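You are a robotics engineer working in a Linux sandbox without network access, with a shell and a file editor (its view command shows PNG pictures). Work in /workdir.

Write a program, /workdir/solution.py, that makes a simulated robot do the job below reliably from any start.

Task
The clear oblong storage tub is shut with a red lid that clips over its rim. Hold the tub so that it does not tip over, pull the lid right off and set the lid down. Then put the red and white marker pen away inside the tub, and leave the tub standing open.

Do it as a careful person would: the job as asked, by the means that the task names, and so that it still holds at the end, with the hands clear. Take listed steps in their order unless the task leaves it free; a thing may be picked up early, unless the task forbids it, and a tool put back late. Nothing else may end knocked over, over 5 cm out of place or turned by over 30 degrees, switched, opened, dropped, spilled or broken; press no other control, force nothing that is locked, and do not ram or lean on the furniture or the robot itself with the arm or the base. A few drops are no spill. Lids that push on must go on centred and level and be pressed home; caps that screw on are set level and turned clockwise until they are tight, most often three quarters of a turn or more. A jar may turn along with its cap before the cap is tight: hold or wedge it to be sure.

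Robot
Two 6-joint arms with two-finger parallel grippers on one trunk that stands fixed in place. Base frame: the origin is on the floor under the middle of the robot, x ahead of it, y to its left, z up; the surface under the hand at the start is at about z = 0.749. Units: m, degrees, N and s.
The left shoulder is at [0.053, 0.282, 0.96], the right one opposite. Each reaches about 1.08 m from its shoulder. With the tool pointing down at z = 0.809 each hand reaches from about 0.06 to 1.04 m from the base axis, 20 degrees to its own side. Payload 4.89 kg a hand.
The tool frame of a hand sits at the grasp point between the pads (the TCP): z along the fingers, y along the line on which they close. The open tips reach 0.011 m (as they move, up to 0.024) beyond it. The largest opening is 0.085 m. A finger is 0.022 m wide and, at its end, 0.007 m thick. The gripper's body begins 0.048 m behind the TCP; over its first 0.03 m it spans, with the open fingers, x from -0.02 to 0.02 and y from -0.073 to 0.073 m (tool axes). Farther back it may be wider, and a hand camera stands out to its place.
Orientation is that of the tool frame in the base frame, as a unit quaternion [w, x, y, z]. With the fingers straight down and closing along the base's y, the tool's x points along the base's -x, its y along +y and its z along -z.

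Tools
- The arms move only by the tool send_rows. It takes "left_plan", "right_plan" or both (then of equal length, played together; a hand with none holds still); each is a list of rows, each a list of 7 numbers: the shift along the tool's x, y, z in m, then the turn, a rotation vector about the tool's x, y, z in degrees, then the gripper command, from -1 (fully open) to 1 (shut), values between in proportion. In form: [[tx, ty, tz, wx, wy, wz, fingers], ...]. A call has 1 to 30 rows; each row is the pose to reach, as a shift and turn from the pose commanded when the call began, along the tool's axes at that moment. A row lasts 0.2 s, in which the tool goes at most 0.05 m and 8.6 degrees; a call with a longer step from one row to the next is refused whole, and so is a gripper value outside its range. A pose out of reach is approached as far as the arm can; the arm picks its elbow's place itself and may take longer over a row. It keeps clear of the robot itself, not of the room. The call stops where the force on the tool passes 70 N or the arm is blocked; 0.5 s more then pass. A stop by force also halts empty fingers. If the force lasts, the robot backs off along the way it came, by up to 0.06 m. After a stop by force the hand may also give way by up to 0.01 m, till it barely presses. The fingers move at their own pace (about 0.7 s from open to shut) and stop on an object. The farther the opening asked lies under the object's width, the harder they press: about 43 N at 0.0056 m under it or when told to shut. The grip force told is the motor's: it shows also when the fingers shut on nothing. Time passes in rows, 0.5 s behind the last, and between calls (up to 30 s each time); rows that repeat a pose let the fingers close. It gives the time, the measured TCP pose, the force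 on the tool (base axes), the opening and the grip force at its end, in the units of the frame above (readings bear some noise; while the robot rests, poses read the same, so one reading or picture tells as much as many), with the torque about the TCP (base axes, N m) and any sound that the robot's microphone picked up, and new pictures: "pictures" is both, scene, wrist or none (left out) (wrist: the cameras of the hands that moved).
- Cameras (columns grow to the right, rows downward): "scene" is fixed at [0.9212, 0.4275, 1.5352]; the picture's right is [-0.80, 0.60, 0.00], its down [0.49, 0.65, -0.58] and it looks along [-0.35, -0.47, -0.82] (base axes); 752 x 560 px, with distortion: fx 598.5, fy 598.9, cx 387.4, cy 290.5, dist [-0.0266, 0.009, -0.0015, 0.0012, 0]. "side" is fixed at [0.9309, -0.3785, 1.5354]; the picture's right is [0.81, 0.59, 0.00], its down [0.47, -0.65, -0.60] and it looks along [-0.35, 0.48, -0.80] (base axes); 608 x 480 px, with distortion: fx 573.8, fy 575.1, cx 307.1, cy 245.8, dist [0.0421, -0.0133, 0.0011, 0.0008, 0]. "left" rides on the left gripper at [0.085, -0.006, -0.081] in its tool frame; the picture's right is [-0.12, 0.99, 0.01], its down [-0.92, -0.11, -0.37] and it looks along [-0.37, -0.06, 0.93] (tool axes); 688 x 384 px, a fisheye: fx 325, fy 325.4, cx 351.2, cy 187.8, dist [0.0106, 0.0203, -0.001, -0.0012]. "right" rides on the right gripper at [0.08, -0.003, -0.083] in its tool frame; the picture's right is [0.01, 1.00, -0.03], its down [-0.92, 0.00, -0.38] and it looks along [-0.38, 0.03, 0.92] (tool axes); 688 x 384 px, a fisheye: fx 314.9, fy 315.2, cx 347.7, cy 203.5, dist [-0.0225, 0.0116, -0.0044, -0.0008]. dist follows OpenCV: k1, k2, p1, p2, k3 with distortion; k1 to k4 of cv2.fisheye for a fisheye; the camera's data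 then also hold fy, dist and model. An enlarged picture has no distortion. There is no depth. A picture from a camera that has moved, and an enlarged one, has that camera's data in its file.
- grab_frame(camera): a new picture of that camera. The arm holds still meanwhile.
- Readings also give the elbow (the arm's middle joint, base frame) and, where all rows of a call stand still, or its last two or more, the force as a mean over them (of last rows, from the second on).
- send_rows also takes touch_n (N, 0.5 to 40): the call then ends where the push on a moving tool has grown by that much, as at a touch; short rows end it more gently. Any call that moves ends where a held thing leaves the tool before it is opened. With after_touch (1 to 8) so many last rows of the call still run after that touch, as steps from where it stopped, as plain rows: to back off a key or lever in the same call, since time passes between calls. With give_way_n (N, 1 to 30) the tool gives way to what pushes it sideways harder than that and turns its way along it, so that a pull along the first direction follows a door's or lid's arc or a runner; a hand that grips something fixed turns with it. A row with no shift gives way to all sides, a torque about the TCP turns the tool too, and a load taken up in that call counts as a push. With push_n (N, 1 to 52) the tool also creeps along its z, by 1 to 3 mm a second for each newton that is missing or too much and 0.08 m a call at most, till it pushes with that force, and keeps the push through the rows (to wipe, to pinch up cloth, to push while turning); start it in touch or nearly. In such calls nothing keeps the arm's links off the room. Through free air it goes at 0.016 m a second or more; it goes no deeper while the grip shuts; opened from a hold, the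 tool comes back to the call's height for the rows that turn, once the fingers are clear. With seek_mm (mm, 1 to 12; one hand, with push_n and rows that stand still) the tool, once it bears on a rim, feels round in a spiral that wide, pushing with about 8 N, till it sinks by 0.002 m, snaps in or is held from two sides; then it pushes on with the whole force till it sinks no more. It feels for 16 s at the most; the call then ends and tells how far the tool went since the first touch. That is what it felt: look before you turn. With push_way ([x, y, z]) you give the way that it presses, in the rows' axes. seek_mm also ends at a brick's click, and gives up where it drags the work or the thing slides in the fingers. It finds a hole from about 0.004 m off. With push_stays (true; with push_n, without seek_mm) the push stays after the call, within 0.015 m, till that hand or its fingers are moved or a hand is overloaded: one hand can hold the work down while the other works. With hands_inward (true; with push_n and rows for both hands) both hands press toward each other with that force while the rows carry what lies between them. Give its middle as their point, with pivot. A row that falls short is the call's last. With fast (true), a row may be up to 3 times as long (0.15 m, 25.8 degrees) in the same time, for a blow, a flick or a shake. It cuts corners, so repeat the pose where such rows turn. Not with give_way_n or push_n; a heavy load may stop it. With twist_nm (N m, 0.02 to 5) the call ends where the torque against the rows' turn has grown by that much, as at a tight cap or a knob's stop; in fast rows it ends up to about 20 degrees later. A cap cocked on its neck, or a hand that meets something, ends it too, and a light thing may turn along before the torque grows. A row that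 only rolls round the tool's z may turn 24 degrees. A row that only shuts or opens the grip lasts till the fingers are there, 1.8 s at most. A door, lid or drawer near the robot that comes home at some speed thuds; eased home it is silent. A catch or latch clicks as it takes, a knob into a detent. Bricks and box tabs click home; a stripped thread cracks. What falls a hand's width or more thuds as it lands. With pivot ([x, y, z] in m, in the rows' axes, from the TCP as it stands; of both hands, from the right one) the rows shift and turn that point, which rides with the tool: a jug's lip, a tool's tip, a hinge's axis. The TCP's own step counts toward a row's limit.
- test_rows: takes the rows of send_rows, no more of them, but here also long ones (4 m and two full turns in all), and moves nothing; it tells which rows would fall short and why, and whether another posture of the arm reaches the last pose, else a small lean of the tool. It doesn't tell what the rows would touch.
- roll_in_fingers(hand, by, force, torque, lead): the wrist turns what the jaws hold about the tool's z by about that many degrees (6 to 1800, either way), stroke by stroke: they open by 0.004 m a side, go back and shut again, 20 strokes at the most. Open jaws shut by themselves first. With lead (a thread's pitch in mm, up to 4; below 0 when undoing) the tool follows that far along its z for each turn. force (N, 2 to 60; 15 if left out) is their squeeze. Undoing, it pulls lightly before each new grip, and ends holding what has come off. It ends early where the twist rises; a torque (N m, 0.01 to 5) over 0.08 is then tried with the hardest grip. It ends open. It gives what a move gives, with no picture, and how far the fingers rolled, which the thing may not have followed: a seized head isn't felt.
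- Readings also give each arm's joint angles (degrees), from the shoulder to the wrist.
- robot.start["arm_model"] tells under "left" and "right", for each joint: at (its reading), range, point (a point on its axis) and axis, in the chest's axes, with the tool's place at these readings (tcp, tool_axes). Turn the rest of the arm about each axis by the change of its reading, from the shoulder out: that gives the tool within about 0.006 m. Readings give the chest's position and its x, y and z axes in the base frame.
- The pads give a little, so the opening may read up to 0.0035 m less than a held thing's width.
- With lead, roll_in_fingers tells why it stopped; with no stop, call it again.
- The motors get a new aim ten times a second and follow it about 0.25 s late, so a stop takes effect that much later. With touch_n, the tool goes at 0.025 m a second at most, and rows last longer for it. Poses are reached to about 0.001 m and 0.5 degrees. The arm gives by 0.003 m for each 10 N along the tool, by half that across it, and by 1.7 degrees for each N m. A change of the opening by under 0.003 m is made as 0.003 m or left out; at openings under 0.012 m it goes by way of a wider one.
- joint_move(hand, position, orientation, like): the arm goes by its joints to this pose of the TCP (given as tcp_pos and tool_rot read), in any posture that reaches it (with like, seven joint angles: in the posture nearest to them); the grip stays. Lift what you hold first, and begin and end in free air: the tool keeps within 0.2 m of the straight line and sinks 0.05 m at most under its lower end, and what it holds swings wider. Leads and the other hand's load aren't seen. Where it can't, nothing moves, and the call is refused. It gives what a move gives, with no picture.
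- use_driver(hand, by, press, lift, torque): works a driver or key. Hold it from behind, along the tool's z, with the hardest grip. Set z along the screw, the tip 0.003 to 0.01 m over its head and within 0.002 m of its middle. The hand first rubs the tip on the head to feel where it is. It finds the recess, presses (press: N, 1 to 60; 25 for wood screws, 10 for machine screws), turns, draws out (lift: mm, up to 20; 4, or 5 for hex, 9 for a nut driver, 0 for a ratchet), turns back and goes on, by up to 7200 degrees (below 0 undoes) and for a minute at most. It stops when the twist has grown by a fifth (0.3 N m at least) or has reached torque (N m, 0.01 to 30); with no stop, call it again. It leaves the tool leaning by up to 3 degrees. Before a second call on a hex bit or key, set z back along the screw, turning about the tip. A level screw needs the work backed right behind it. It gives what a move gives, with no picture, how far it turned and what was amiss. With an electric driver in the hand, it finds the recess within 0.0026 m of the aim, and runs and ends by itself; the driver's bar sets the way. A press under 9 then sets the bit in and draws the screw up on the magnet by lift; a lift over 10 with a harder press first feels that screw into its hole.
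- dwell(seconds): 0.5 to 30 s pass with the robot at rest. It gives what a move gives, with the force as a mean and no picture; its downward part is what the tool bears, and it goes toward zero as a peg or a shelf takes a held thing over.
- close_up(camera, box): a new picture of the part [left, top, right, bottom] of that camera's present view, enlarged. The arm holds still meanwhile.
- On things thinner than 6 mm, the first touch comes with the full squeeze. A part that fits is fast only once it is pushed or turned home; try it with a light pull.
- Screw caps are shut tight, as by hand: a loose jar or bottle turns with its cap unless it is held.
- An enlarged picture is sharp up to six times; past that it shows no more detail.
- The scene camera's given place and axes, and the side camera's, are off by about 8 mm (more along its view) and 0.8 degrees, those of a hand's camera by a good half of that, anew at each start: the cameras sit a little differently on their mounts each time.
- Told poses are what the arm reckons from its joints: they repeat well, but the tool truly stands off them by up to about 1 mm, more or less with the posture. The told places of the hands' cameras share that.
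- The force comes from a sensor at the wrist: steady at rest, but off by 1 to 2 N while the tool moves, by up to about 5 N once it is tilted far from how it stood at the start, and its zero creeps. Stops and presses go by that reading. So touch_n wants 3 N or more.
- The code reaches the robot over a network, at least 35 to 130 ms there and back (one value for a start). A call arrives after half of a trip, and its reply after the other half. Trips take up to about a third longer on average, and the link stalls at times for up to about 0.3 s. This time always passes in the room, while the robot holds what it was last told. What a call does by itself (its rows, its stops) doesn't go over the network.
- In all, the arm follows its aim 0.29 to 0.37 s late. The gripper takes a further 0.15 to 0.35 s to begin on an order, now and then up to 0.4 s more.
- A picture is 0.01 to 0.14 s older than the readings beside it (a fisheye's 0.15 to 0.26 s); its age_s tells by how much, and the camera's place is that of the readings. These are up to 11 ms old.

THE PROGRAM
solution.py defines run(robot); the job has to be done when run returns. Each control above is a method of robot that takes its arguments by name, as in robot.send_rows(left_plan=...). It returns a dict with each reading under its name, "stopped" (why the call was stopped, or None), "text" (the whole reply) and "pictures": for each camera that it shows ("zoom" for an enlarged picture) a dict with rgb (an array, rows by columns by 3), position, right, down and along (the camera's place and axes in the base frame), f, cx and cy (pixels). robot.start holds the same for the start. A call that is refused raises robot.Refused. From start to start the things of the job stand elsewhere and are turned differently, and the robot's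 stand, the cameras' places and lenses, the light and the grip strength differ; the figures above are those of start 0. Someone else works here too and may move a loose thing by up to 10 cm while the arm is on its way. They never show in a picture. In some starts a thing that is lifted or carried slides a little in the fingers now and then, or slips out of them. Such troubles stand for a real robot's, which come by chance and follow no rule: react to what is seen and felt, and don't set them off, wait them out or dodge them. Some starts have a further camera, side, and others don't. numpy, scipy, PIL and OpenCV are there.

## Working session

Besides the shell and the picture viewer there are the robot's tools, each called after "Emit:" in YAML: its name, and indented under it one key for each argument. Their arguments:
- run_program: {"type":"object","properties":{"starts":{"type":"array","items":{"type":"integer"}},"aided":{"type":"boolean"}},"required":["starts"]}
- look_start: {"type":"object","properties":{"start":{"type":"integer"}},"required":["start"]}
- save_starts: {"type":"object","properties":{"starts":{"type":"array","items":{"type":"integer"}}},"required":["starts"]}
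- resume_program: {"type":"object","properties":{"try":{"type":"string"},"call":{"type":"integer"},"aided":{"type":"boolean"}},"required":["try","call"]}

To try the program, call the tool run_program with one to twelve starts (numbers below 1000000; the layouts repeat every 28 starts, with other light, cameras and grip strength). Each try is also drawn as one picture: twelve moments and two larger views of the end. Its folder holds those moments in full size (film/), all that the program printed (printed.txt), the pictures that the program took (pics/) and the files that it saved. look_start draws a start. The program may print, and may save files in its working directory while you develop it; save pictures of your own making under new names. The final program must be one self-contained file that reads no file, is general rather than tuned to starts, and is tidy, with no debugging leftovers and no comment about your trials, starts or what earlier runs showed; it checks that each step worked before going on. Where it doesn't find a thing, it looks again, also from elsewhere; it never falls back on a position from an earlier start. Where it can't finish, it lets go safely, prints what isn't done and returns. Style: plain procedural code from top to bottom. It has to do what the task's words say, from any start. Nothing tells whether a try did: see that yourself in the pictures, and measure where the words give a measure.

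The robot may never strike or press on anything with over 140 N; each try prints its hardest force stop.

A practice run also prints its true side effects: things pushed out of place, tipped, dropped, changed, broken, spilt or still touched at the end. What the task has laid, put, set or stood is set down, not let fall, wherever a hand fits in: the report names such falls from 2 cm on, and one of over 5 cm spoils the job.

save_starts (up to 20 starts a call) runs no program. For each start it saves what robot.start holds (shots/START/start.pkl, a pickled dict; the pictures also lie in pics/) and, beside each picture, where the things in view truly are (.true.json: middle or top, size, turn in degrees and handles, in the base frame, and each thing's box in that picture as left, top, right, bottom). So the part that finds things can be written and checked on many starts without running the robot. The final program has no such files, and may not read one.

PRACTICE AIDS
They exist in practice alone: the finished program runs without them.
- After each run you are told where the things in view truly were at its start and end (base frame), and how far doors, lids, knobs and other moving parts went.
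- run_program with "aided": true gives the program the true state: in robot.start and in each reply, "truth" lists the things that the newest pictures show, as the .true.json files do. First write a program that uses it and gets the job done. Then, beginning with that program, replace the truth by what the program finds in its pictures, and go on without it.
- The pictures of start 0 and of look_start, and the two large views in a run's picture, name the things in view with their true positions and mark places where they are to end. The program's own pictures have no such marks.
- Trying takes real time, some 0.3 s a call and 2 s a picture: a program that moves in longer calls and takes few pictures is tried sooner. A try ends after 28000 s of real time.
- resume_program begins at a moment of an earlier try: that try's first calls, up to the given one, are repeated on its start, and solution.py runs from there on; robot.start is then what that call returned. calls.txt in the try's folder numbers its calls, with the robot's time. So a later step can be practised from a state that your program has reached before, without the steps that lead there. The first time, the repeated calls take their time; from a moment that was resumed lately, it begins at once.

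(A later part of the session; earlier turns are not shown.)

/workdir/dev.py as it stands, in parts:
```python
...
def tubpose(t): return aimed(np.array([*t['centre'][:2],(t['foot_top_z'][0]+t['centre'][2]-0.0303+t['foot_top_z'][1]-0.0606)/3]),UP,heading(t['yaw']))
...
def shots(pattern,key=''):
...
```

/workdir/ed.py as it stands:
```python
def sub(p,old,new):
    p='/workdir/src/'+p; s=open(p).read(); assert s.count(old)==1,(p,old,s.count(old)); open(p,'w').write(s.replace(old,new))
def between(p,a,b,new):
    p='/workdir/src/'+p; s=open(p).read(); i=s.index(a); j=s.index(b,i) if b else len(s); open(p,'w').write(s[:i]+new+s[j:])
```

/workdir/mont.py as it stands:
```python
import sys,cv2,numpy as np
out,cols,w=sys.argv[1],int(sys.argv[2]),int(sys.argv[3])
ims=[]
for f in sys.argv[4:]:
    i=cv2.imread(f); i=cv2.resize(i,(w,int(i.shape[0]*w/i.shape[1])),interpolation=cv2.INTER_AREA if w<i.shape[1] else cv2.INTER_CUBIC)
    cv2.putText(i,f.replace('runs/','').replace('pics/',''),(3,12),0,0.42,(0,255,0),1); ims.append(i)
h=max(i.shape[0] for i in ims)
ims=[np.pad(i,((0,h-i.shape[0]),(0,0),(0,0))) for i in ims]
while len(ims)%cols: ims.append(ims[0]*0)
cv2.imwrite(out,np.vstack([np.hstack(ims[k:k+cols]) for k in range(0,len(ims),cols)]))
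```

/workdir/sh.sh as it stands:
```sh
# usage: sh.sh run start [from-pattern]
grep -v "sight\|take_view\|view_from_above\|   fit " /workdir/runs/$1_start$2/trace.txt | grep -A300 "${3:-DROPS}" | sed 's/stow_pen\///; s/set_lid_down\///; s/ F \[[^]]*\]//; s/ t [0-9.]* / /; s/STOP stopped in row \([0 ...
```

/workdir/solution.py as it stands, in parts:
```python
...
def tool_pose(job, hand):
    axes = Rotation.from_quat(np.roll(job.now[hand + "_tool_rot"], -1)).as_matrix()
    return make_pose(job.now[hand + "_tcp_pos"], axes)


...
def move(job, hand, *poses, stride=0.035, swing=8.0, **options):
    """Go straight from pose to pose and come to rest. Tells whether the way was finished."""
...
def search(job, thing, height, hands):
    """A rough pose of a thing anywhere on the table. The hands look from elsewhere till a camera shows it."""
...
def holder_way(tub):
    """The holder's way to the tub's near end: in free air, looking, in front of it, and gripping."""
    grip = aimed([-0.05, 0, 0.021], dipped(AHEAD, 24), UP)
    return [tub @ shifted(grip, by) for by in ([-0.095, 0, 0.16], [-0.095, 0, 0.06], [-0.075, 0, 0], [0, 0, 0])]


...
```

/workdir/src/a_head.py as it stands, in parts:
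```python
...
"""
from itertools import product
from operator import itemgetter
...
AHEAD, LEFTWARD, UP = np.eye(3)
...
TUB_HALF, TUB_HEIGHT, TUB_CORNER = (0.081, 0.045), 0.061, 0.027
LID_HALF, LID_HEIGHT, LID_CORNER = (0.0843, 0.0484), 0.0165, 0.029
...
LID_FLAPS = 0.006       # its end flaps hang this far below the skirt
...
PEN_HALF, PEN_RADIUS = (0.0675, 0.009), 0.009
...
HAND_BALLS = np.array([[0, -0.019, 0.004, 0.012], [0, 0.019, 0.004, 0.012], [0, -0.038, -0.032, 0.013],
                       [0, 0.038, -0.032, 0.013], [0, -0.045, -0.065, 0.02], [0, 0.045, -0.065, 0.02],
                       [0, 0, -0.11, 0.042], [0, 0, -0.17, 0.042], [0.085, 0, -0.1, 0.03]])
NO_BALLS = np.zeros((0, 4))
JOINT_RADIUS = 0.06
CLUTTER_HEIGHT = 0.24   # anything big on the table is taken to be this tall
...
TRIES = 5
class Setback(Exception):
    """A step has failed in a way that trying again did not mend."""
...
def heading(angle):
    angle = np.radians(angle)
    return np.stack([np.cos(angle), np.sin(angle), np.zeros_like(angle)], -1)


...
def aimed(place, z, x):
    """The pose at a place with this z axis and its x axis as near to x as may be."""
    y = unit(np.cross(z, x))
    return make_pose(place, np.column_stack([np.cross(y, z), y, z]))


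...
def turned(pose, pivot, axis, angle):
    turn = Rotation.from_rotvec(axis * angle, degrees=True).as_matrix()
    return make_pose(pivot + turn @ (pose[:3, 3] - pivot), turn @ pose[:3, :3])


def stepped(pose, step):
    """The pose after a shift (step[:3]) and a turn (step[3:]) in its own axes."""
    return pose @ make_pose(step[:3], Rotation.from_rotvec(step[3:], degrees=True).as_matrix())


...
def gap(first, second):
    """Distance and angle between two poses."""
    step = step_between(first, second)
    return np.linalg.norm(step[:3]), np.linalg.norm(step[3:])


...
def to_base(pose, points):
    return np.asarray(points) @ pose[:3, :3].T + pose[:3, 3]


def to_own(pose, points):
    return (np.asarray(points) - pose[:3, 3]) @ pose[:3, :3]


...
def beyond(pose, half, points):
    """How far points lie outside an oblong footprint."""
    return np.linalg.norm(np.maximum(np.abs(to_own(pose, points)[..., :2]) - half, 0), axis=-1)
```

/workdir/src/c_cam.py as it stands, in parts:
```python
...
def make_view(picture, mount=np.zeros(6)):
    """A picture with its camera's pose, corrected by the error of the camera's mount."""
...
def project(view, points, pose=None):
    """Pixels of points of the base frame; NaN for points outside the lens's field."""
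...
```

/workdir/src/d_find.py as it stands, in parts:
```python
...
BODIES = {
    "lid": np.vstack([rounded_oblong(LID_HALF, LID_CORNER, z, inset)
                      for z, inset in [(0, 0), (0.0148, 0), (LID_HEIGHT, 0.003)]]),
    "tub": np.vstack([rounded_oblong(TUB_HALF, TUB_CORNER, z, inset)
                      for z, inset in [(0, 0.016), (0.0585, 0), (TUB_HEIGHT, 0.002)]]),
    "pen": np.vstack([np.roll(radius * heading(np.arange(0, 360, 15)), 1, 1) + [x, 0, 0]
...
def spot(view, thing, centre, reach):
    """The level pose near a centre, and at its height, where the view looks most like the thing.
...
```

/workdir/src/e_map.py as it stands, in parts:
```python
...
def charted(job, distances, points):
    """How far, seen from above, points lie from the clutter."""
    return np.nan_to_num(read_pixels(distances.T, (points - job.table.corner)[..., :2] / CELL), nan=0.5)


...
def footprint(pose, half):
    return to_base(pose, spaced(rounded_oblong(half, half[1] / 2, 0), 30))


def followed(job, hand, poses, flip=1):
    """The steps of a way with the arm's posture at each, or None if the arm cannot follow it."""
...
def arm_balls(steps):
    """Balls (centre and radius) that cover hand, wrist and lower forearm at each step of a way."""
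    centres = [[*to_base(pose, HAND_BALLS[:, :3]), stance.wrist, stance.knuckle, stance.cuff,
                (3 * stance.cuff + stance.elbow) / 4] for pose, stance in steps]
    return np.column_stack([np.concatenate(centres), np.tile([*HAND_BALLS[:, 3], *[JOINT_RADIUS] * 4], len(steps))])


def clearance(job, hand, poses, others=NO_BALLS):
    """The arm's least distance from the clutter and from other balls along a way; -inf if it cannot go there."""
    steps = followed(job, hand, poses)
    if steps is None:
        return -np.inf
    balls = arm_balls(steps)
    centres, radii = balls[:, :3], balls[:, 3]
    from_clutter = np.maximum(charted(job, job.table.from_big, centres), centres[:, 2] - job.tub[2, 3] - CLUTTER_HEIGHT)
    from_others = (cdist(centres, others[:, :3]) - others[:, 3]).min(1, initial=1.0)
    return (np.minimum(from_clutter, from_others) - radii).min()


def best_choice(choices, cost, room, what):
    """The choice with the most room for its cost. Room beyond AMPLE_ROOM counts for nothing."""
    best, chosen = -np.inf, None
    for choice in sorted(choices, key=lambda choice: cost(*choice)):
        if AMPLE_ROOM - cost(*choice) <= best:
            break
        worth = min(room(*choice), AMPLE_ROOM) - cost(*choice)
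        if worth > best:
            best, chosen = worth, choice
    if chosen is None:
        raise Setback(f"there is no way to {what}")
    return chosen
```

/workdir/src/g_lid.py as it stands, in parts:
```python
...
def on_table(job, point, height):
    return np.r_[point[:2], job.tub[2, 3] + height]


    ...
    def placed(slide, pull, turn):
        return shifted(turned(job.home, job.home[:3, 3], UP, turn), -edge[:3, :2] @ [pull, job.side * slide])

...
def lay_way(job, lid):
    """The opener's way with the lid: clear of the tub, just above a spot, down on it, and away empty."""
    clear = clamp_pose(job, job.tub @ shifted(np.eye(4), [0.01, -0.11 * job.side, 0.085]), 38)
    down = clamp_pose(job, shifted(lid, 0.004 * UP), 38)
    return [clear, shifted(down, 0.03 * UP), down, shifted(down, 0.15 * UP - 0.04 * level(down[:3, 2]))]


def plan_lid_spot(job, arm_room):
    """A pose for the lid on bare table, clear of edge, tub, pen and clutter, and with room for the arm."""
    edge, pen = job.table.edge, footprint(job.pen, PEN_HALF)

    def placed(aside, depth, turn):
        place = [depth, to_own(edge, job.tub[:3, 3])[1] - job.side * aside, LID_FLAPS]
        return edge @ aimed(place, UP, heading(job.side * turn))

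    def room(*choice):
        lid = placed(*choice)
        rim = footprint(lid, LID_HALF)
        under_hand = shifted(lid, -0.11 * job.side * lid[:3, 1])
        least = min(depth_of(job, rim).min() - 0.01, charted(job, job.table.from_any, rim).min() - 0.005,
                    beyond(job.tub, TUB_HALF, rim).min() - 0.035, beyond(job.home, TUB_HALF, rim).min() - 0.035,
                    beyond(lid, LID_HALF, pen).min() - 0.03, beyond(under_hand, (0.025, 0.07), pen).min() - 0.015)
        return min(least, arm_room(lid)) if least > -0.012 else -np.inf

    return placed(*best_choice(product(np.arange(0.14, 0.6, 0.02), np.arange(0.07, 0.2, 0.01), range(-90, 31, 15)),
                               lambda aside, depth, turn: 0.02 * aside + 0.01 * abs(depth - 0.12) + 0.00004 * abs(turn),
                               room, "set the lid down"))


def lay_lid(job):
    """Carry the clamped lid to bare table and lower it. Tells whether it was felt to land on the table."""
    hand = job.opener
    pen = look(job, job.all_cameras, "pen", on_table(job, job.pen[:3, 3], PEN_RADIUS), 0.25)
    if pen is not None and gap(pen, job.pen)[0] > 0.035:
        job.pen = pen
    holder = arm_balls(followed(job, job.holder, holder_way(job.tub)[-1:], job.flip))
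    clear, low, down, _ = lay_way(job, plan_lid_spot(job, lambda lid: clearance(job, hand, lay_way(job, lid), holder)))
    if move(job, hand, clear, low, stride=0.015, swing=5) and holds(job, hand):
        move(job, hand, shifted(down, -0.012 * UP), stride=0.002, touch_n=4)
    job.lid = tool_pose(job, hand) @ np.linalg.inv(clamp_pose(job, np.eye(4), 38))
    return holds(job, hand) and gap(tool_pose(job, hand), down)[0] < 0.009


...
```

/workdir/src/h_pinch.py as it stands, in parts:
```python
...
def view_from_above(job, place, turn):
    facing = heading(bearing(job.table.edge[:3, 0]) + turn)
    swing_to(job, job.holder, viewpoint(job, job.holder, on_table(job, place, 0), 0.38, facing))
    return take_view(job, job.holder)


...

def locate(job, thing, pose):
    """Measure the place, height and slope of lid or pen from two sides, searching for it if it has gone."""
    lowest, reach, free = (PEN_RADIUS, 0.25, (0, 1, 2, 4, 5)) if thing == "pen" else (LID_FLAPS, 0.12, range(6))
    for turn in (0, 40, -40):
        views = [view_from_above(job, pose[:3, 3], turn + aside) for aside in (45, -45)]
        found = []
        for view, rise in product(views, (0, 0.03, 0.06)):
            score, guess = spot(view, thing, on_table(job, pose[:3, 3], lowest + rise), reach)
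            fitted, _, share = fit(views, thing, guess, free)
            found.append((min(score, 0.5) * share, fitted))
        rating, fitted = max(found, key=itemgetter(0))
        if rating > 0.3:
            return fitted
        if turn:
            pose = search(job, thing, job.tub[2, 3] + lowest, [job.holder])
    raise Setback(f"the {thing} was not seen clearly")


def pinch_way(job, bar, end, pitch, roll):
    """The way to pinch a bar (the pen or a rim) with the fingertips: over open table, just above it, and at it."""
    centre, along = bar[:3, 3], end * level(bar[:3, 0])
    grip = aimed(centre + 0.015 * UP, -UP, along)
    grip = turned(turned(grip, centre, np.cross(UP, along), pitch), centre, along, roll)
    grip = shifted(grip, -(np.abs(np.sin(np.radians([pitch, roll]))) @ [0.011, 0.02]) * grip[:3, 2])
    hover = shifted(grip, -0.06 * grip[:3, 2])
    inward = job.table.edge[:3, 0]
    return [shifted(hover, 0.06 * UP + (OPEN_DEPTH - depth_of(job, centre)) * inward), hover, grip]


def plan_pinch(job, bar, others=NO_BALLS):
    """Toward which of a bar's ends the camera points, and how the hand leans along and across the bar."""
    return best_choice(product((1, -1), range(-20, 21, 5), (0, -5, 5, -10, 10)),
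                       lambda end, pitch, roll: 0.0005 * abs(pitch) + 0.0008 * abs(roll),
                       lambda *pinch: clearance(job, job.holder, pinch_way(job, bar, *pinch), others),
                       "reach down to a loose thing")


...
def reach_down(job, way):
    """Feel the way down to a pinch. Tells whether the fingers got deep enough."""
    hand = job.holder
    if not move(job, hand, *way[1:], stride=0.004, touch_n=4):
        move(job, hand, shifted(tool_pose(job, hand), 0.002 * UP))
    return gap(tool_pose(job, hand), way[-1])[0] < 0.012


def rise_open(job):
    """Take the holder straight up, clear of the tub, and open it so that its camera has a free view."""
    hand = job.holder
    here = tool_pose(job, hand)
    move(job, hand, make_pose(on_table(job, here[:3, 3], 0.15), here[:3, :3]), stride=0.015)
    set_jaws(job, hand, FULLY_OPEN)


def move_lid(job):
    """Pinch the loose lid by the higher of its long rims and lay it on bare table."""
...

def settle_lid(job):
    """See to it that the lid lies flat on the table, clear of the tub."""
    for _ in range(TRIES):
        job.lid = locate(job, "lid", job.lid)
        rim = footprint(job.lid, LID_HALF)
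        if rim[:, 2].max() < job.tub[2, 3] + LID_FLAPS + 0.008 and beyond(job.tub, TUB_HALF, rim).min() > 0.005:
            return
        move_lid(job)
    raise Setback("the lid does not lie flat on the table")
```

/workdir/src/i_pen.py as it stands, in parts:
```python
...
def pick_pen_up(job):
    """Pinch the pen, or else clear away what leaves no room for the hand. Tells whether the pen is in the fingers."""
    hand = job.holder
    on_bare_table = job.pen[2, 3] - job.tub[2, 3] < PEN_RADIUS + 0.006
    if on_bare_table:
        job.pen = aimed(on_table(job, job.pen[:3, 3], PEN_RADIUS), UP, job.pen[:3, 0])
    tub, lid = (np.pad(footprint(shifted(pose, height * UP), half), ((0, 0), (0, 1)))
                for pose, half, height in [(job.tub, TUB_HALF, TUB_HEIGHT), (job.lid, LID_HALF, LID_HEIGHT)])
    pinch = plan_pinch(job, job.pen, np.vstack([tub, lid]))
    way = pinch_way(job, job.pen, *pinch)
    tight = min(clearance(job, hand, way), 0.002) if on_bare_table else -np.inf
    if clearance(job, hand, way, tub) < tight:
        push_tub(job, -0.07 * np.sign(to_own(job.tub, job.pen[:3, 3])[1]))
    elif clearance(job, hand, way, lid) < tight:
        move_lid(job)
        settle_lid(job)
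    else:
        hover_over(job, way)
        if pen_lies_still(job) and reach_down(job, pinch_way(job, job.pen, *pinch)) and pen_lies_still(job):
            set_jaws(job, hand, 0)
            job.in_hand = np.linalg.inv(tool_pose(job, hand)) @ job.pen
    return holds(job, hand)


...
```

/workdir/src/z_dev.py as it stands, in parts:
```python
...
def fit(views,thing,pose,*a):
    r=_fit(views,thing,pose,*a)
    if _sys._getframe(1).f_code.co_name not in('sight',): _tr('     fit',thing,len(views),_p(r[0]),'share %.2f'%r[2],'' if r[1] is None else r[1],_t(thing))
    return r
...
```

Emit:
run_program:
  starts: [10,28,31,32]
  aided: true

```text
start 10: the program ran to its end; ended at 277 s after 144 calls; force stops 0; side effects: none; picture: runs/020_start10/film.png
truly, at the start (base frame, m): trimmings tub middle [0.868, 0.0, 0.786], turned -50.0 degrees; marker pen middle [0.663, -0.193, 0.765], turned 20.0 degrees; small spray bottle trigger middle [0.729, -0.354, 0.936], turned to -0.0 degrees (shut 0.0, open 20.0); small spray bottle middle [0.757, -0.366, 0.868], turned -22.0 degrees; box lid middle [0.856, -0.269, 0.854], turned -142.0 degrees; gift box middle [0.856, -0.269, 0.805], turned -142.0 degrees; lid middle [0.868, 0.0, 0.815], turned -50.0 degrees; hand vacuum power button middle [0.487, -0.6, 0.908], slid to -0.0 (shut 0.0, open 0.002); hand vacuum middle [0.559, -0.564, 0.831], turned -153.0 degrees
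truly, at the end (base frame, m): trimmings tub middle [0.869, 0.0, 0.786], turned -51.0 degrees; marker pen middle [0.875, 0.003, 0.768], turned 128.0 degrees; hand vacuum power button middle [0.487, -0.6, 0.908], slid to -0.0 (shut 0.0, open 0.002); hand vacuum middle [0.559, -0.564, 0.831], turned -153.0 degrees; lid middle [0.537, -0.32, 0.769], turned -52.0 degrees; small spray bottle trigger middle [0.729, -0.354, 0.936], turned to -0.0 degrees (shut 0.0, open 20.0)
truly, parts that move: small spray bottle trigger turns from 0 (shut) to 20 (open) degrees: -0 at the start, -0 to -0 on the way, -0 at the end; hand vacuum power button slides from 0 (shut) to 2 (open) mm: -0 at the start, -0 to -0 on the way, -0 at the end; kitchen scale tare button slides from 0 (shut) to 2 (open) mm: -0 at the start, -0 to -0 on the way, -0 at the end; ink pad lid turns from 0 (shut) to 178 (open) degrees: -0 at the start, -0 to -0 on the way, -0 at the end; glue gun trigger slides from 0 (shut) to 11 (open) mm: -0 at the start, -0 to -0 on the way, -0 at the end
The lid lies on the table, and the pen is inside the open tub.

start 28: the program ran to its end; ended at 739 s after 365 calls; force stops 0; side effects: none; picture: runs/020_start28/film.png
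truly, at the start (base frame, m): trimmings tub middle [0.837, 0.156, 0.779], turned -57.0 degrees; marker pen middle [0.714, -0.175, 0.758], turned 31.0 degrees; small spray bottle trigger middle [0.765, -0.249, 0.929], turned to -0.0 degrees (shut 0.0, open 20.0); small spray bottle middle [0.789, -0.268, 0.861], turned -39.0 degrees; hand vacuum power button middle [0.529, -0.51, 0.901], slid to -0.0 (shut 0.0, open 0.002); hand vacuum middle [0.568, -0.439, 0.825], turned -119.0 degrees; lid middle [0.837, 0.156, 0.808], turned -57.0 degrees; box lid middle [0.877, -0.144, 0.838], turned -152.0 degrees; gift box middle [0.877, -0.144, 0.794], turned -152.0 degrees; kitchen scale tare button middle [0.731, -0.457, 0.768], slid to -0.0 (shut 0.0, open 0.002)
truly, at the end (base frame, m): trimmings tub middle [0.82, 0.142, 0.779], turned -62.0 degrees; marker pen middle [0.787, 0.101, 0.758], turned -61.0 degrees; lid middle [0.773, 0.025, 0.768], turned -47.0 degrees; box lid middle [0.877, -0.144, 0.838], turned -152.0 degrees; gold sequin jar cap middle [1.007, -0.076, 0.822], turned -118.0 degrees; gift box middle [0.877, -0.144, 0.794], turned -152.0 degrees; small spray bottle trigger middle [0.765, -0.249, 0.929], turned to -0.0 degrees (shut 0.0, open 20.0); gold sequin jar middle [1.007, -0.076, 0.787], turned -118.0 degrees; hand vacuum power button middle [0.529, -0.51, 0.901], slid to -0.0 (shut 0.0, open 0.002); small spray bottle middle [0.789, -0.268, 0.861], turned -39.0 degrees; ball of twine middle [1.122, 0.22, 0.782], turned -121.0 degrees; dark green pom-pom middle [1.021, -0.231, 0.771], turned -155.0 degrees; white pom-pom middle [1.011, -0.235, 0.762], turned -155.0 degrees; light green pom-pom middle [1.01, -0.246, 0.771], turned -155.0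 degrees; light green pom-pom middle [1.02, -0.241, 0.771], turned -155.0 degrees; hand vacuum middle [0.568, -0.439, 0.825], turned -119.0 degrees
truly, parts that move: small spray bottle trigger turns from 0 (shut) to 20 (open) degrees: -0 at the start, -0 to -0 on the way, -0 at the end; hand vacuum power button slides from 0 (shut) to 2 (open) mm: -0 at the start, -0 to -0 on the way, -0 at the end; kitchen scale tare button slides from 0 (shut) to 2 (open) mm: -0 at the start, -0 to -0 on the way, -0 at the end
Stopped, because the lid does not lie flat on the table. Not done: putting the pen into the tub.

start 31: the program ran to its end; ended at 196 s after 101 calls; force stops 0; side effects: none; picture: runs/020_start31/film.png
truly, at the start (base frame, m): trimmings tub middle [0.817, 0.216, 0.787], turned -47.0 degrees; marker pen middle [0.529, -0.155, 0.766], turned -80.0 degrees; small spray bottle trigger middle [0.805, -0.169, 0.937], turned to -0.0 degrees (shut 0.0, open 20.0); hand vacuum power button middle [0.55, -0.4, 0.909], slid to -0.0 (shut 0.0, open 0.002); small spray bottle middle [0.82, -0.196, 0.869], turned -62.0 degrees; hand vacuum middle [0.62, -0.36, 0.833], turned -150.0 degrees; box lid middle [0.867, -0.059, 0.851], turned -140.0 degrees; lid middle [0.817, 0.216, 0.816], turned -47.0 degrees; gift box middle [0.867, -0.059, 0.804], turned -140.0 degrees
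truly, at the end (base frame, m): trimmings tub middle [0.818, 0.215, 0.787], turned -48.0 degrees; marker pen middle [0.819, 0.218, 0.77], turned 136.0 degrees; hand vacuum power button middle [0.55, -0.4, 0.909], slid to -0.0 (shut 0.0, open 0.002); hand vacuum middle [0.62, -0.36, 0.833], turned -150.0 degrees
truly, parts that move: small spray bottle trigger turns from 0 (shut) to 20 (open) degrees: -0 at the start, -0 to -0 on the way, -0 at the end; hand vacuum power button slides from 0 (shut) to 2 (open) mm: -0 at the start, -0 to -0 on the way, -0 at the end; kitchen scale tare button slides from 0 (shut) to 2 (open) mm: -0 at the start, -0 to -0 on the way, -0 at the end; ink pad lid turns from 0 (shut) to 178 (open) degrees: -0 at the start, -0 to -0 on the way, -0 at the end
The lid lies on the table, and the pen is inside the open tub.

start 32: the program ran to its end; ended at 146 s after 84 calls; force stops 0; side effects: none; picture: runs/020_start32/film.png
truly, at the start (base frame, m): trimmings tub middle [0.873, 0.081, 0.779], turned -50.0 degrees; marker pen middle [0.754, -0.098, 0.758], turned 5.0 degrees; small spray bottle trigger middle [0.721, -0.29, 0.929], turned to -0.0 degrees (shut 0.0, open 20.0); small spray bottle middle [0.742, -0.312, 0.861], turned -46.0 degrees; box lid middle [0.881, -0.229, 0.842], turned -118.0 degrees; hand vacuum power button middle [0.512, -0.552, 0.901], slid to -0.0 (shut 0.0, open 0.002); gift box middle [0.881, -0.229, 0.796], turned -118.0 degrees; hand vacuum middle [0.582, -0.513, 0.825], turned -151.0 degrees; lid middle [0.873, 0.081, 0.808], turned -50.0 degrees; kitchen scale tare button middle [0.769, -0.506, 0.768], slid to -0.0 (shut 0.0, open 0.002)
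truly, at the end (base frame, m): trimmings tub middle [0.873, 0.081, 0.779], turned -50.0 degrees; marker pen middle [0.754, -0.098, 0.758], turned 5.0 degrees; hand vacuum power button middle [0.512, -0.552, 0.901], slid to -0.0 (shut 0.0, open 0.002); lid middle [0.821, 0.021, 0.798], turned -57.0 degrees; gold sequin jar cap middle [0.973, -0.13, 0.822], turned -104.0 degrees; hand vacuum middle [0.582, -0.513, 0.825], turned -151.0 degrees; small spray bottle trigger middle [0.721, -0.29, 0.929], turned to -0.0 degrees (shut 0.0, open 20.0); gold sequin jar middle [0.973, -0.13, 0.787], turned -104.0 degrees
truly, parts that move: small spray bottle trigger turns from 0 (shut) to 20 (open) degrees: -0 at the start, -0 to -0 on the way, -0 at the end; hand vacuum power button slides from 0 (shut) to 2 (open) mm: -0 at the start, -0 to -0 on the way, -0 at the end; kitchen scale tare button slides from 0 (shut) to 2 (open) mm: -0 at the start, -0 to -0 on the way, -0 at the end
Stopped, because the lid was not seen clearly. Not done: setting the lid down, putting the pen into the tub.
```

```bash
cd /workdir && for n in 10 28 31 32; do echo == $n; grep "DROP\|LOCATED lid\|move_lid/set_jaws\|move_lid.*STOP\|push_tub/move" runs/020_start$n/trace.txt | sed 's/stow_pen\///; s/set_lid_down\///; s/ F \[[^]]*\]//; s/ t [0-9.]* / /; s/STOP stopped in row \([0-9]*\) ([a-z]* hand): the force on the tool changed.*/TOUCH \1/' | cut -c1-165 | head -24; done; grep "fit lid 2" runs/020_start32/trace.txt | cut -c1-150 | head -6; python - <<'E'
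from dev import *
import os
f=[s.file for s in shots('020_start32','locate/')][:2]+[s.file for s in shots('020_start28','pick_pen_up/settle_lid/locate/')][-2:]
os.system('python mont.py m0.png 2 688 '+' '.join(f))
E
```

```text
== 10
DROPS [['pull_lid_off/move', 22], ['put_pen_in/move', -13]]
32 pull_lid_off/move r [0.801, -0.057, 0.9084] w 0.0 STOP DEV DROP ['heard: pop']
     LOCATED lid [0.875  0.0041 0.8123] yaw 130.8 pitch -0.2 tilt 11 | true [0.875, 0.006, 0.821] -49.0 tilt 10 z [0.804, 0.838]
54 settle_lid/move_lid/reach_down/move l [0.8442, -0.0196, 0.8538] w 0.036 TOUCH 19
56 settle_lid/move_lid/set_jaws l [0.844, -0.0193, 0.8573] w 0.0124  
60 settle_lid/move_lid/move l [0.5024, -0.3461, 0.7992] w 0.012 TOUCH 6
61 settle_lid/move_lid/set_jaws l [0.5024, -0.3451, 0.7998] w 0.036  
     LOCATED lid [ 0.5381 -0.3219  0.7609] yaw 128.2 pitch -3.7 tilt 4 | true [0.537, -0.32, 0.769] -52.0 tilt 3 z [0.756, 0.783]
105 put_pen_in/move l [0.7859, -0.0835, 0.868] w 0.0 STOP DEV DROP 
== 28
DROPS [['lay_lid/move', 6], ['put_pen_in/move', -9]]
36 lay_lid/move r [0.7115, 0.0651, 0.8889] w 0.0 STOP DEV DROP 
     LOCATED lid [0.7914 0.0979 0.7803] yaw 132.8 pitch -0.0 tilt 40 | true [0.787, 0.094, 0.787] -47.0 tilt 40 z [0.749, 0.825]
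58 settle_lid/move_lid/set_jaws l [0.8088, 0.1133, 0.8401] w 0.0148  
60 settle_lid/move_lid/move l [0.7855, 0.0401, 0.8111] w 0.0131 TOUCH 23
61 settle_lid/move_lid/set_jaws l [0.7857, 0.0403, 0.8122] w 0.0359  
     LOCATED lid [0.7608 0.0133 0.7544] yaw 133.3 pitch -3.0 tilt 3 | true [0.761, 0.014, 0.763] -47.0 tilt 3 z [0.749, 0.776]
87 put_pen_in/move l [0.7932, 0.1041, 0.8579] w 0.0 STOP DEV DROP 
258 pick_pen_up/move_lid/reach_down/move l [0.7907, 0.0419, 0.793] w 0.0359 TOUCH 16
260 pick_pen_up/move_lid/set_jaws l [0.7903, 0.0433, 0.7952] w 0.0  
     LOCATED lid [0.7629 0.0141 0.754 ] yaw 134.6 pitch -3.1 tilt 3 | true [0.763, 0.015, 0.763] -45.0 tilt 3 z [0.749, 0.776]
289 pick_pen_up/move_lid/reach_down/move l [0.7316, -0.0155, 0.7905] w 0.0365 TOUCH 18
291 pick_pen_up/move_lid/set_jaws l [0.7314, -0.0154, 0.7925] w 0.0 STOP stopped in row 2 (left hand): the held thing left the tool; the commanded pose is now the me
     LOCATED lid [0.7742 0.0251 0.76  ] yaw 132.7 pitch -2.0 tilt 11 | true [0.773, 0.025, 0.768] -47.0 tilt 10 z [0.748, 0.787]
303 pick_pen_up/settle_lid/move_lid/reach_down/move l [0.803, 0.051, 0.8324] w 0.0365 TOUCH 10
     LOCATED lid [0.7744 0.025  0.7593] yaw 132.7 pitch -2.1 tilt 10 | true [0.773, 0.025, 0.768] -47.0 tilt 10 z [0.748, 0.787]
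316 pick_pen_up/settle_lid/move_lid/reach_down/move l [0.8033, 0.0519, 0.8323] w 0.0369 TOUCH 10
     LOCATED lid [0.7745 0.0251 0.7594] yaw 132.8 pitch -2.2 tilt 11 | true [0.773, 0.025, 0.768] -47.0 tilt 10 z [0.748, 0.787]
329 pick_pen_up/settle_lid/move_lid/reach_down/move l [0.8032, 0.0522, 0.8323] w 0.0365 TOUCH 10
     LOCATED lid [0.7743 0.025  0.7596] yaw 132.8 pitch -2.1 tilt 11 | true [0.773, 0.025, 0.768] -47.0 tilt 10 z [0.748, 0.787]
342 pick_pen_up/settle_lid/move_lid/reach_down/move l [0.8026, 0.0522, 0.8327] w 0.0359 TOUCH 9
     LOCATED lid [0.7743 0.0252 0.7598] yaw 132.8 pitch -2.1 tilt 11 | true [0.773, 0.025, 0.768] -47.0 tilt 10 z [0.748, 0.787]
355 pick_pen_up/settle_lid/move_lid/reach_down/move l [0.8034, 0.052, 0.8324] w 0.0359 TOUCH 10
== 31
DROPS [['pull_lid_off/move', 11], ['put_pen_in/move', -13]]
31 pull_lid_off/move r [0.7567, 0.1598, 0.8774] w 0.0 STOP DEV DROP ['heard: pop']
     LOCATED lid [0.8172 0.2151 0.813 ] yaw 132.5 pitch -0.1 tilt 10 | true [0.819, 0.217, 0.823] -47.0 tilt 9 z [0.806, 0.839]
52 settle_lid/move_lid/reach_down/move l [0.789, 0.1881, 0.8547] w 0.036 TOUCH 17
54 settle_lid/move_lid/set_jaws l [0.7891, 0.1881, 0.8565] w 0.0124  
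57 settle_lid/move_lid/move l [0.7166, 0.0351, 0.8026] w 0.0121 TOUCH 5
58 settle_lid/move_lid/set_jaws l [0.7165, 0.035, 0.8031] w 0.036  
     LOCATED lid [0.7433 0.0656 0.7606] yaw 139.5 pitch -3.1 tilt 3 | true [0.743, 0.067, 0.771] -41.0 tilt 3 z [0.757, 0.784]
85 put_pen_in/move l [0.8172, 0.2159, 0.8657] w 0.0 STOP DEV DROP 
== 32
DROPS [['lay_lid/move', 4], ['put_pen_in/move', -11]]
33 lay_lid/move r [0.7786, -0.0028, 0.8949] w 0.0 STOP DEV DROP 
     fit lid 2 [0.8249 0.0046 0.7744] yaw 121.7 pitch -2.4 share 0.38  | true [0.821, 0.021, 0.798] -57.0 tilt 90 z [0.749, 0.847]
     fit lid 2 [0.8011 0.0015 0.7995] yaw 122.0 pitch -2.3 share 0.41  | true [0.821, 0.021, 0.798] -57.0 tilt 90 z [0.749, 0.847]
     fit lid 2 [0.803  0.0044 0.7965] yaw 121.5 pitch -3.2 share 0.34  | true [0.821, 0.021, 0.798] -57.0 tilt 90 z [0.749, 0.847]
     fit lid 2 [ 0.8018 -0.0002  0.7998] yaw 122.1 pitch -1.7 share 0.36  | true [0.821, 0.021, 0.798] -57.0 tilt 90 z [0.749, 0.847]
     fit lid 2 [0.8015 0.0005 0.7996] yaw 122.2 pitch -1.6 share 0.39  | true [0.821, 0.021, 0.798] -57.0 tilt 90 z [0.749, 0.847]
     fit lid 2 [0.8017 0.0007 0.7999] yaw 122.1 pitch -1.3 share 0.42  | true [0.821, 0.021, 0.798] -57.0 tilt 90 z [0.749, 0.847]
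```

View /workdir/m0.png

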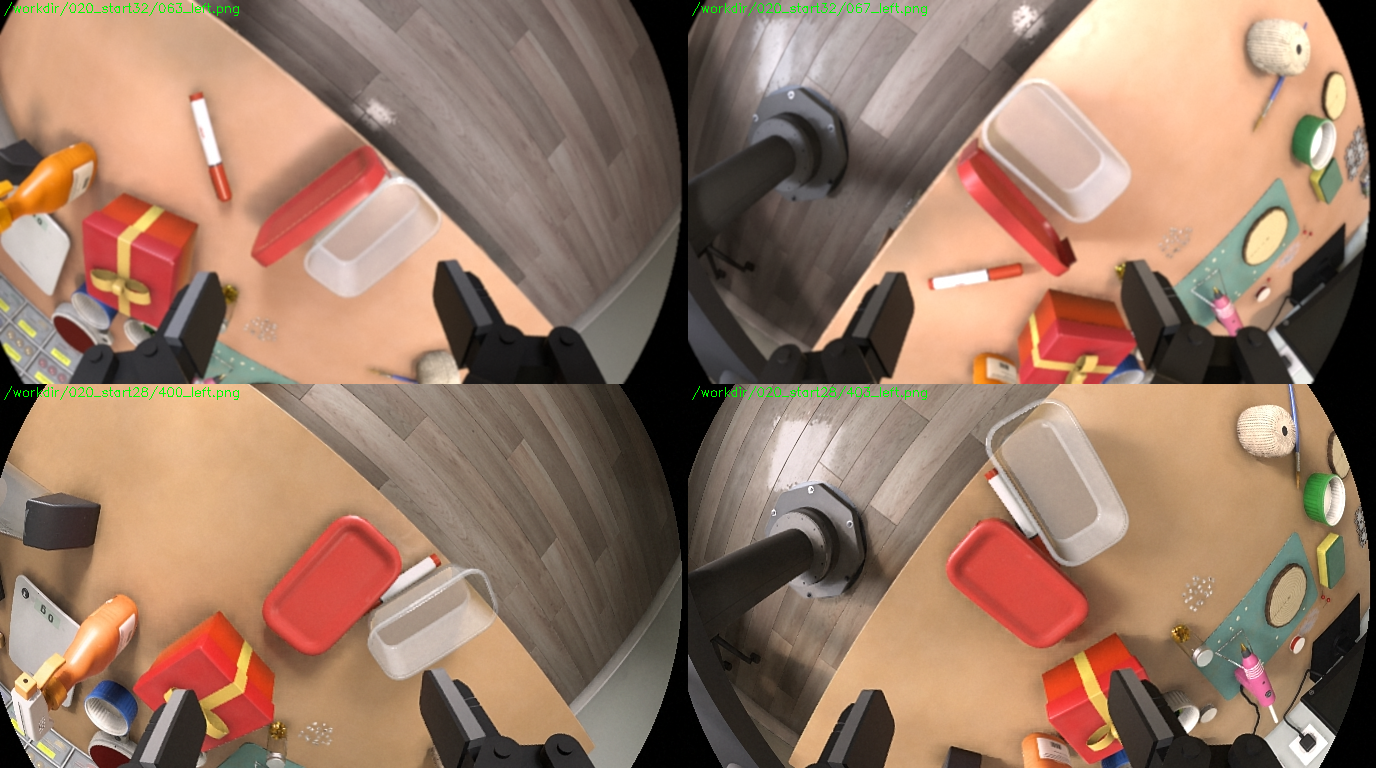

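```bash
cd /workdir && sh sh.sh 020 28 "87 stow_pen" | grep -v "hover_over\|rise_open" | head -34; grep "sight tub" runs/020_start28/trace.txt | cut -c1-120 | head -12;  grep "let_pen_go" runs/020_start10/trace.txt | cut -c1-150; grep "CHOICE bring" runs/020_start10/trace.txt
```

```text
87 put_pen_in/move l [0.7932, 0.1041, 0.8579] w 0.0 STOP DEV DROP 
     LOCATED pen [0.8046 0.1089 0.7583] yaw -57.4 pitch 0.9 tilt 1 | true [0.806, 0.11, 0.758] -58.0 tilt 162 z [0.746, 0.771]
     CHOICE reach down to a loose thing [1 0 0] room 0.005 0.1s
     close [0.8051 0.1081 0.7581] yaw -57.4 pitch 0.0 | true [0.806, 0.11, 0.758] -58.0 tilt 162 z [0.746, 0.771]
103 pick_pen_up/reach_down/move l [0.8049, 0.1092, 0.7759] w 0.0359 TOUCH 19
104 pick_pen_up/reach_down/move l [0.8049, 0.1096, 0.7779] w 0.0359  
     close [0.8041 0.1092 0.7581] yaw -57.6 pitch 0.0 | true [0.806, 0.11, 0.758] -58.0 tilt 162 z [0.746, 0.771]
106 pick_pen_up/set_jaws l [0.805, 0.1093, 0.7787] w 0.022  
     CHOICE bring the pen to the tub [1 0] room 0.065 0.0s
107 put_pen_in/move l [0.8382, 0.1561, 0.8611] w 0.022  
     close [0.8372 0.1555 0.8405] yaw -56.6 pitch 0.2 | true [0.837, 0.156, 0.842] -58.0 tilt 157 z [0.828, 0.855]
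109 put_pen_in/move l [0.805, 0.109, 0.8621] w 0.022  
110 put_pen_in/let_pen_go/move l [0.805, 0.1084, 0.8096] w 0.022  
111 put_pen_in/let_pen_go/move l [0.8053, 0.1098, 0.7813] w 0.022 TOUCH 19
112 put_pen_in/let_pen_go/move l [0.8051, 0.1099, 0.7822] w 0.0296  
     LOCATED pen [0.8027 0.1078 0.7583] yaw -57.9 pitch 0.9 tilt 1 | true [0.804, 0.109, 0.758] -58.0 tilt 162 z [0.746, 0.771]
     CHOICE reach down to a loose thing [1 0 0] room 0.008 0.1s
     close [0.8027 0.1078 0.7581] yaw -57.9 pitch 0.0 | true [0.804, 0.109, 0.758] -58.0 tilt 162 z [0.746, 0.771]
128 pick_pen_up/reach_down/move l [0.8027, 0.1068, 0.7759] w 0.0359 TOUCH 18
129 pick_pen_up/reach_down/move l [0.8025, 0.1069, 0.778] w 0.0359  
     close [0.8022 0.1078 0.7581] yaw -57.9 pitch 0.0 | true [0.804, 0.109, 0.758] -58.0 tilt 162 z [0.746, 0.771]
131 pick_pen_up/set_jaws l [0.8025, 0.1069, 0.7784] w 0.0224  
     CHOICE bring the pen to the tub [1 0] room 0.063 0.0s
132 put_pen_in/move l [0.833, 0.1509, 0.8617] w 0.022  
     close [0.8326 0.152  0.8414] yaw -55.8 pitch 0.1 | true [0.831, 0.151, 0.842] -57.0 tilt 154 z [0.829, 0.855]
134 put_pen_in/move l [0.8021, 0.1063, 0.8626] w 0.022  
135 put_pen_in/let_pen_go/move l [0.8025, 0.1068, 0.8085] w 0.022  
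136 put_pen_in/let_pen_go/move l [0.8031, 0.1075, 0.7828] w 0.0217 TOUCH 18
137 put_pen_in/let_pen_go/move l [0.8031, 0.1076, 0.7848] w 0.0293  
     LOCATED pen [0.7998 0.1066 0.7575] yaw -58.7 pitch 1.0 tilt 1 | true [0.801, 0.108, 0.758] -59.0 tilt 162 z [0.746, 0.771]
     CHOICE reach down to a loose thing [1 0 0] room 0.007 0.0s
     close [0.7998 0.1066 0.7581] yaw -58.7 pitch 0.0 | true [0.801, 0.108, 0.758] -59.0 tilt 162 z [0.746, 0.771]
153 pick_pen_up/reach_down/move l [0.799, 0.1068, 0.776] w 0.0365 TOUCH 18
154 pick_pen_up/reach_down/move l [0.7991, 0.1068, 0.7781] w 0.0365  
     sight tub 0.84 [0.8373 0.1552 0.7491] yaw 123.7 pitch 0.0 | true [0.837, 0.155, 0.779] -57.0 tilt 0 z [0.749, 0.81]
     sight tub 0.75 [0.8371 0.1553 0.7491] yaw 123.6 pitch 0.0 | true [0.837, 0.155, 0.779] -57.0 tilt 0 z [0.749, 0.81]
     sight tub 0.74 [0.8314 0.1523 0.7491] yaw 124.0 pitch 0.0 | true [0.831, 0.152, 0.779] -56.0 tilt 0 z [0.749, 0.81]
     sight tub 0.70 [0.8297 0.1515 0.7491] yaw 123.1 pitch 0.0 | true [0.83, 0.151, 0.779] -57.0 tilt 0 z [0.749, 0.81]
     sight tub 0.71 [0.8269 0.1491 0.7491] yaw 122.0 pitch 0.0 | true [0.827, 0.149, 0.779] -58.0 tilt 0 z [0.749, 0.81]
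     sight tub 0.73 [0.8243 0.1468 0.7491] yaw 120.9 pitch 0.0 | true [0.824, 0.147, 0.779] -59.0 tilt 0 z [0.749, 0.81]
     sight tub 0.79 [0.8201 0.1436 0.7491] yaw 119.0 pitch 0.0 | true [0.82, 0.144, 0.779] -61.0 tilt 0 z [0.749, 0.81]
     sight tub 0.80 [0.82   0.142  0.7491] yaw 117.7 pitch 0.0 | true [0.82, 0.142, 0.779] -63.0 tilt 0 z [0.749, 0.81]
     sight tub 0.78 [0.8201 0.1421 0.7491] yaw 117.7 pitch 0.0 | true [0.82, 0.143, 0.779] -63.0 tilt 0 z [0.749, 0.81]
127 stow_pen/put_pen_in/let_pen_go/move l t 255.4 [0.8689, 0.0005, 0.7953] F [0.1, 0.3, 0.1] w 0.0164 STOP stopped in row 19 (left hand): the force on
128 stow_pen/put_pen_in/let_pen_go/move l t 257.8 [0.8681, 0.0004, 0.7974] F [0.0, 0.1, 0.1] w 0.0232  
     CHOICE bring the pen to the tub [-1  4] room 0.054 0.0s
     CHOICE bring the pen to the tub [-1  4] room 0.050 0.0s
     CHOICE bring the pen to the tub [-1  4] room 0.055 0.0s
```

```bash
cd /workdir && cat > t2.py <<'E'
from dev import *
from multiprocessing import Pool
def lidcase(p):
    ss=list(shots(p,'settle_lid/locate/')); out=[]
    for a,b in list(zip(ss[::2],ss[1::2]))[:3]:
        t={**a.T,**b.T}['lid']; z=tubpose({**a.T,**b.T}['trimmings tub'])[2,3] if 'trimmings tub' in {**a.T,**b.T} else t['foot_top_z'][0]; views=[a.view,b.view]; R=[]; t0=time.time()
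        for view,rise in product(views,(0,0.03,0.06)):
            sc,g=spot(view,'lid',np.array([*t['centre'][:2],z+0.006+rise])+[0.03,-0.03,0],0.12)
            for roll in(0,70,-70):
                f,_,sh=fit(views,'lid',turned(g,g[:3,3],g[:3,0],roll),range(6)); R.append((round(sh,2),round(float(sc),2),roll,round(np.degrees(np.arccos(f[2,2]))),round(np.linalg.norm(to_base(f,[0,0,0.008])-t['centre']),3)))
        R.sort(reverse=True); out.append(f"{a.name} tilt {t['tilt']} "+' '.join(str([float(x) for x in r]) for r in R[:2]+[r for r in R if r[2]==0][:1])+' %.1fs'%(time.time()-t0))
    return out
def pencase(p):
    ss=list(shots(p,'locate_pen/')); a,b=ss[:2]; t={**a.T,**b.T}['marker pen']; pen=aimed(np.array(t['centre']),UP,heading(t['yaw'])); views=[]
    for s in(a,b):
        m=np.zeros(s.view.red.shape,np.uint8); cv2.fillConvexPoly(m,cv2.convexHull(np.int32(project(s.view,to_base(pen,BODIES['pen'])))),1)
        v=make_view({**s.view.lens,'rgb':cv2.inpaint(s.view.lens['rgb'],cv2.dilate(m,np.ones((15,15))),3,cv2.INPAINT_TELEA)}); v.pose=s.view.pose; views.append(v)
    R=[]
    for view,rise in product(views,(0,0.03,0.06)):
        sc,g=spot(view,'pen',pen[:3,3]+rise*UP,0.25); R.append((round(float(fit(views,'pen',g,(0,1,2,4,5))[2]),2),round(float(sc),2)))
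    return [f'{p} {max(R)}']
with Pool(2) as P:
    for o in P.map(lidcase,['020_start%d'%n for n in(10,28,31,32)]): print('\n'.join(o))
    print(sum(P.map(pencase,['017_start%d'%n for n in(6,7,8,10,11,12,13,28,29,30)]),[]))
E
OMP_NUM_THREADS=1 timeout 570 python t2.py
```

```text
020_start10/47 tilt 10 [1.0, 1.0, 0.0, 10.0, 0.002] [1.0, 1.0, 0.0, 10.0, 0.002] [1.0, 1.0, 0.0, 10.0, 0.002] 1.6s
020_start10/66 tilt 3 [1.0, 1.0, 0.0, 4.0, 0.002] [1.0, 1.0, 0.0, 4.0, 0.002] [1.0, 1.0, 0.0, 4.0, 0.002] 1.7s
020_start28/50 tilt 40 [0.99, 1.0, 0.0, 40.0, 0.001] [0.99, 1.0, 0.0, 40.0, 0.001] [0.99, 1.0, 0.0, 40.0, 0.001] 1.4s
020_start28/66 tilt 3 [0.97, 1.0, 70.0, 3.0, 0.001] [0.97, 1.0, 70.0, 3.0, 0.001] [0.97, 1.0, 0.0, 3.0, 0.001] 1.8s
020_start28/265 tilt 3 [0.89, 0.98, -70.0, 3.0, 0.001] [0.89, 0.98, -70.0, 3.0, 0.001] [0.87, 0.98, 0.0, 3.0, 0.001] 1.5s
020_start31/45 tilt 9 [0.97, 1.0, 70.0, 10.0, 0.002] [0.97, 1.0, 0.0, 10.0, 0.002] [0.97, 1.0, 0.0, 10.0, 0.002] 1.5s
020_start31/63 tilt 3 [0.99, 0.7, -70.0, 3.0, 0.003] [0.97, 1.0, 70.0, 3.0, 0.003] [0.97, 1.0, 0.0, 3.0, 0.003] 1.7s
020_start32/47 tilt 90 [0.97, 0.49, -70.0, 90.0, 0.001] [0.97, 0.47, -70.0, 90.0, 0.001] [0.41, 0.49, 0.0, 50.0, 0.028] 1.8s
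020_start32/53 tilt 90 [0.91, 0.54, 70.0, 90.0, 0.002] [0.9, 0.59, -70.0, 90.0, 0.001] [0.43, 0.32, 0.0, 66.0, 0.015] 1.7s
020_start32/57 tilt 90 [0.77, 0.39, 70.0, 89.0, 0.009] [0.76, 0.7, 70.0, 89.0, 0.009] [0.4, 0.35, 0.0, 36.0, 0.037] 2.2s
['017_start6 (0.33, 0.57)', '017_start7 (0.42, 0.68)', '017_start8 (0.31, 0.51)', '017_start10 (0.33, 0.54)', '017_start11 (0.33, 0.48)', '017_start12 (0.37, 0.37)', '017_start13 (0.28, 0.38)', '017_start28 (0.36, 0.52)', '017_start29 (0.34, 0.28)', '017_start30 (0.42, 0.64)']
```

```bash
cd /workdir && python - <<'E'
from ed import *
between('h_pinch.py','def locate(job','def pinch_way','''def locate(job, thing, pose):
    """Measure the place, height and slope of lid or pen from two sides, searching for it if it has gone."""
    lowest, reach, rolls, free = {"pen": (PEN_RADIUS, 0.25, [0], (0, 1, 2, 4, 5)),
                                  "lid": (LID_FLAPS, 0.12, [0, 70, -70], range(6))}[thing]
    for turn in (0, 40, -40, 20):
        views = [view_from_above(job, pose[:3, 3], turn + aside) for aside in (45, -45)]
        guesses = [spot(view, thing, on_table(job, pose[:3, 3], lowest + rise), reach)[1]
                   for view, rise in product(views, (0, 0.03, 0.06))]
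        fitted, _, share = max((fit(views, thing, stepped(guess, np.array([0, 0, 0, roll, 0, 0])), free)
                                for guess, roll in product(guesses, rolls)), key=itemgetter(2))
        if share > 0.55:
            return fitted
        if turn:
            pose = search(job, thing, job.tub[2, 3] + lowest, [job.holder])
    raise Setback(f"the {thing} was not seen clearly")


''')
between('e_map.py','def clearance','def best_choice','''def from_block(pose, half, height, points):
    """How far points lie from an oblong block of this footprint and height."""
    return np.hypot(beyond(pose, half, points), np.maximum(to_own(pose, points)[:, 2] - height, 0))


def clearance(job, hand, poses, *obstacles):
    """The arm's least distance from the clutter and other obstacles along a way; -inf if it cannot go there.

    An obstacle is a function that tells how far points lie from it.
    """
    steps = followed(job, hand, poses)
    if steps is None:
        return -np.inf
    centres, radii = arm_balls(steps)
    from_clutter = np.maximum(charted(job, job.table.from_big, centres), centres[:, 2] - job.tub[2, 3] - CLUTTER_HEIGHT)
    return (np.array([from_clutter, *(obstacle(centres) for obstacle in obstacles)]) - radii).min()


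''')
sub('e_map.py','''    return np.column_stack([np.concatenate(centres), np.tile([*HAND_BALLS[:, 3], *[JOINT_RADIUS] * 4], len(steps))])''','''    return np.concatenate(centres), np.tile([*HAND_BALLS[:, 3], *[JOINT_RADIUS] * 4], len(steps))''')
sub('e_map.py','"""Balls (centre and radius) that','"""Centres and radii of balls that')
sub('a_head.py','NO_BALLS = np.zeros((0, 4))\n','')
sub('a_head.py','from itertools','from functools import partial\nfrom itertools')
between('g_lid.py','    holder = arm_balls','    if move(job, hand, clear','''    centres, radii = arm_balls(followed(job, job.holder, holder_way(job.tub)[-1:], job.flip))

    def arm_room(lid):
        return clearance(job, hand, lay_way(job, lid), lambda points: (cdist(points, centres) - radii).min(1))

    clear, low, down, _ = lay_way(job, plan_lid_spot(job, arm_room))
''')
between('g_lid.py','''    return placed(*best_choice(product(np.arange(0.14''','def lay_lid','''    def cost(aside, depth, turn):
        in_pen_way = aside < job.side * (job.tub[:3, 3] - job.pen[:3, 3]) @ edge[:3, 1]
        return 0.02 * aside + 0.01 * abs(depth - 0.12) + 0.00004 * abs(turn) + 0.015 * in_pen_way

    return placed(*best_choice(product(np.arange(0.14, 0.65, 0.02), np.arange(0.07, 0.2, 0.01), range(-90, 31, 15)),
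                               cost, room, "set the lid down"))


''')
sub('h_pinch.py','def plan_pinch(job, bar, others=NO_BALLS)','def plan_pinch(job, bar, *obstacles)')
sub('h_pinch.py','*pinch), others),','*pinch), *obstacles),')
between('h_pinch.py','''    hand = job.holder
    if not move(job, hand, *way[1:]''','def rise_open','''    move(job, job.holder, *way[1:], stride=0.003, touch_n=4)
    return gap(tool_pose(job, job.holder), way[-1])[0] < 0.012


''')
between('h_pinch.py','def settle_lid',None,'''def settle_lid(job):
    """See to it that the lid rests on the table alone, clear of the tub."""
    for _ in range(TRIES):
        job.lid = locate(job, "lid", job.lid)
        rim = footprint(job.lid, LID_HALF)
        flat, on_edge = rim[:, 2].max() < job.tub[2, 3] + LID_FLAPS + 0.009, abs(job.lid[2, 2]) < 0.15
        if (flat or on_edge) and beyond(job.tub, TUB_HALF, rim).min() > 0.005:
            return
        move_lid(job)
    raise Setback("the lid does not lie flat on the table")


''')
between('i_pen.py','    tub, lid = (np.pad','    way = pinch_way(job, job.pen','''    tub, lid = partial(from_block, job.tub, TUB_HALF, TUB_HEIGHT), partial(from_block, job.lid, LID_HALF, LID_HEIGHT)
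    pinch = plan_pinch(job, job.pen, tub, lid)
''')
sub('e_map.py','np.maximum(to_own(pose, points)[:, 2] - height, 0))','np.maximum(np.abs(to_own(pose, points)[:, 2]) - height, 0))')
E
cat src/*.py > solution.py
```

```text
(no output)
```

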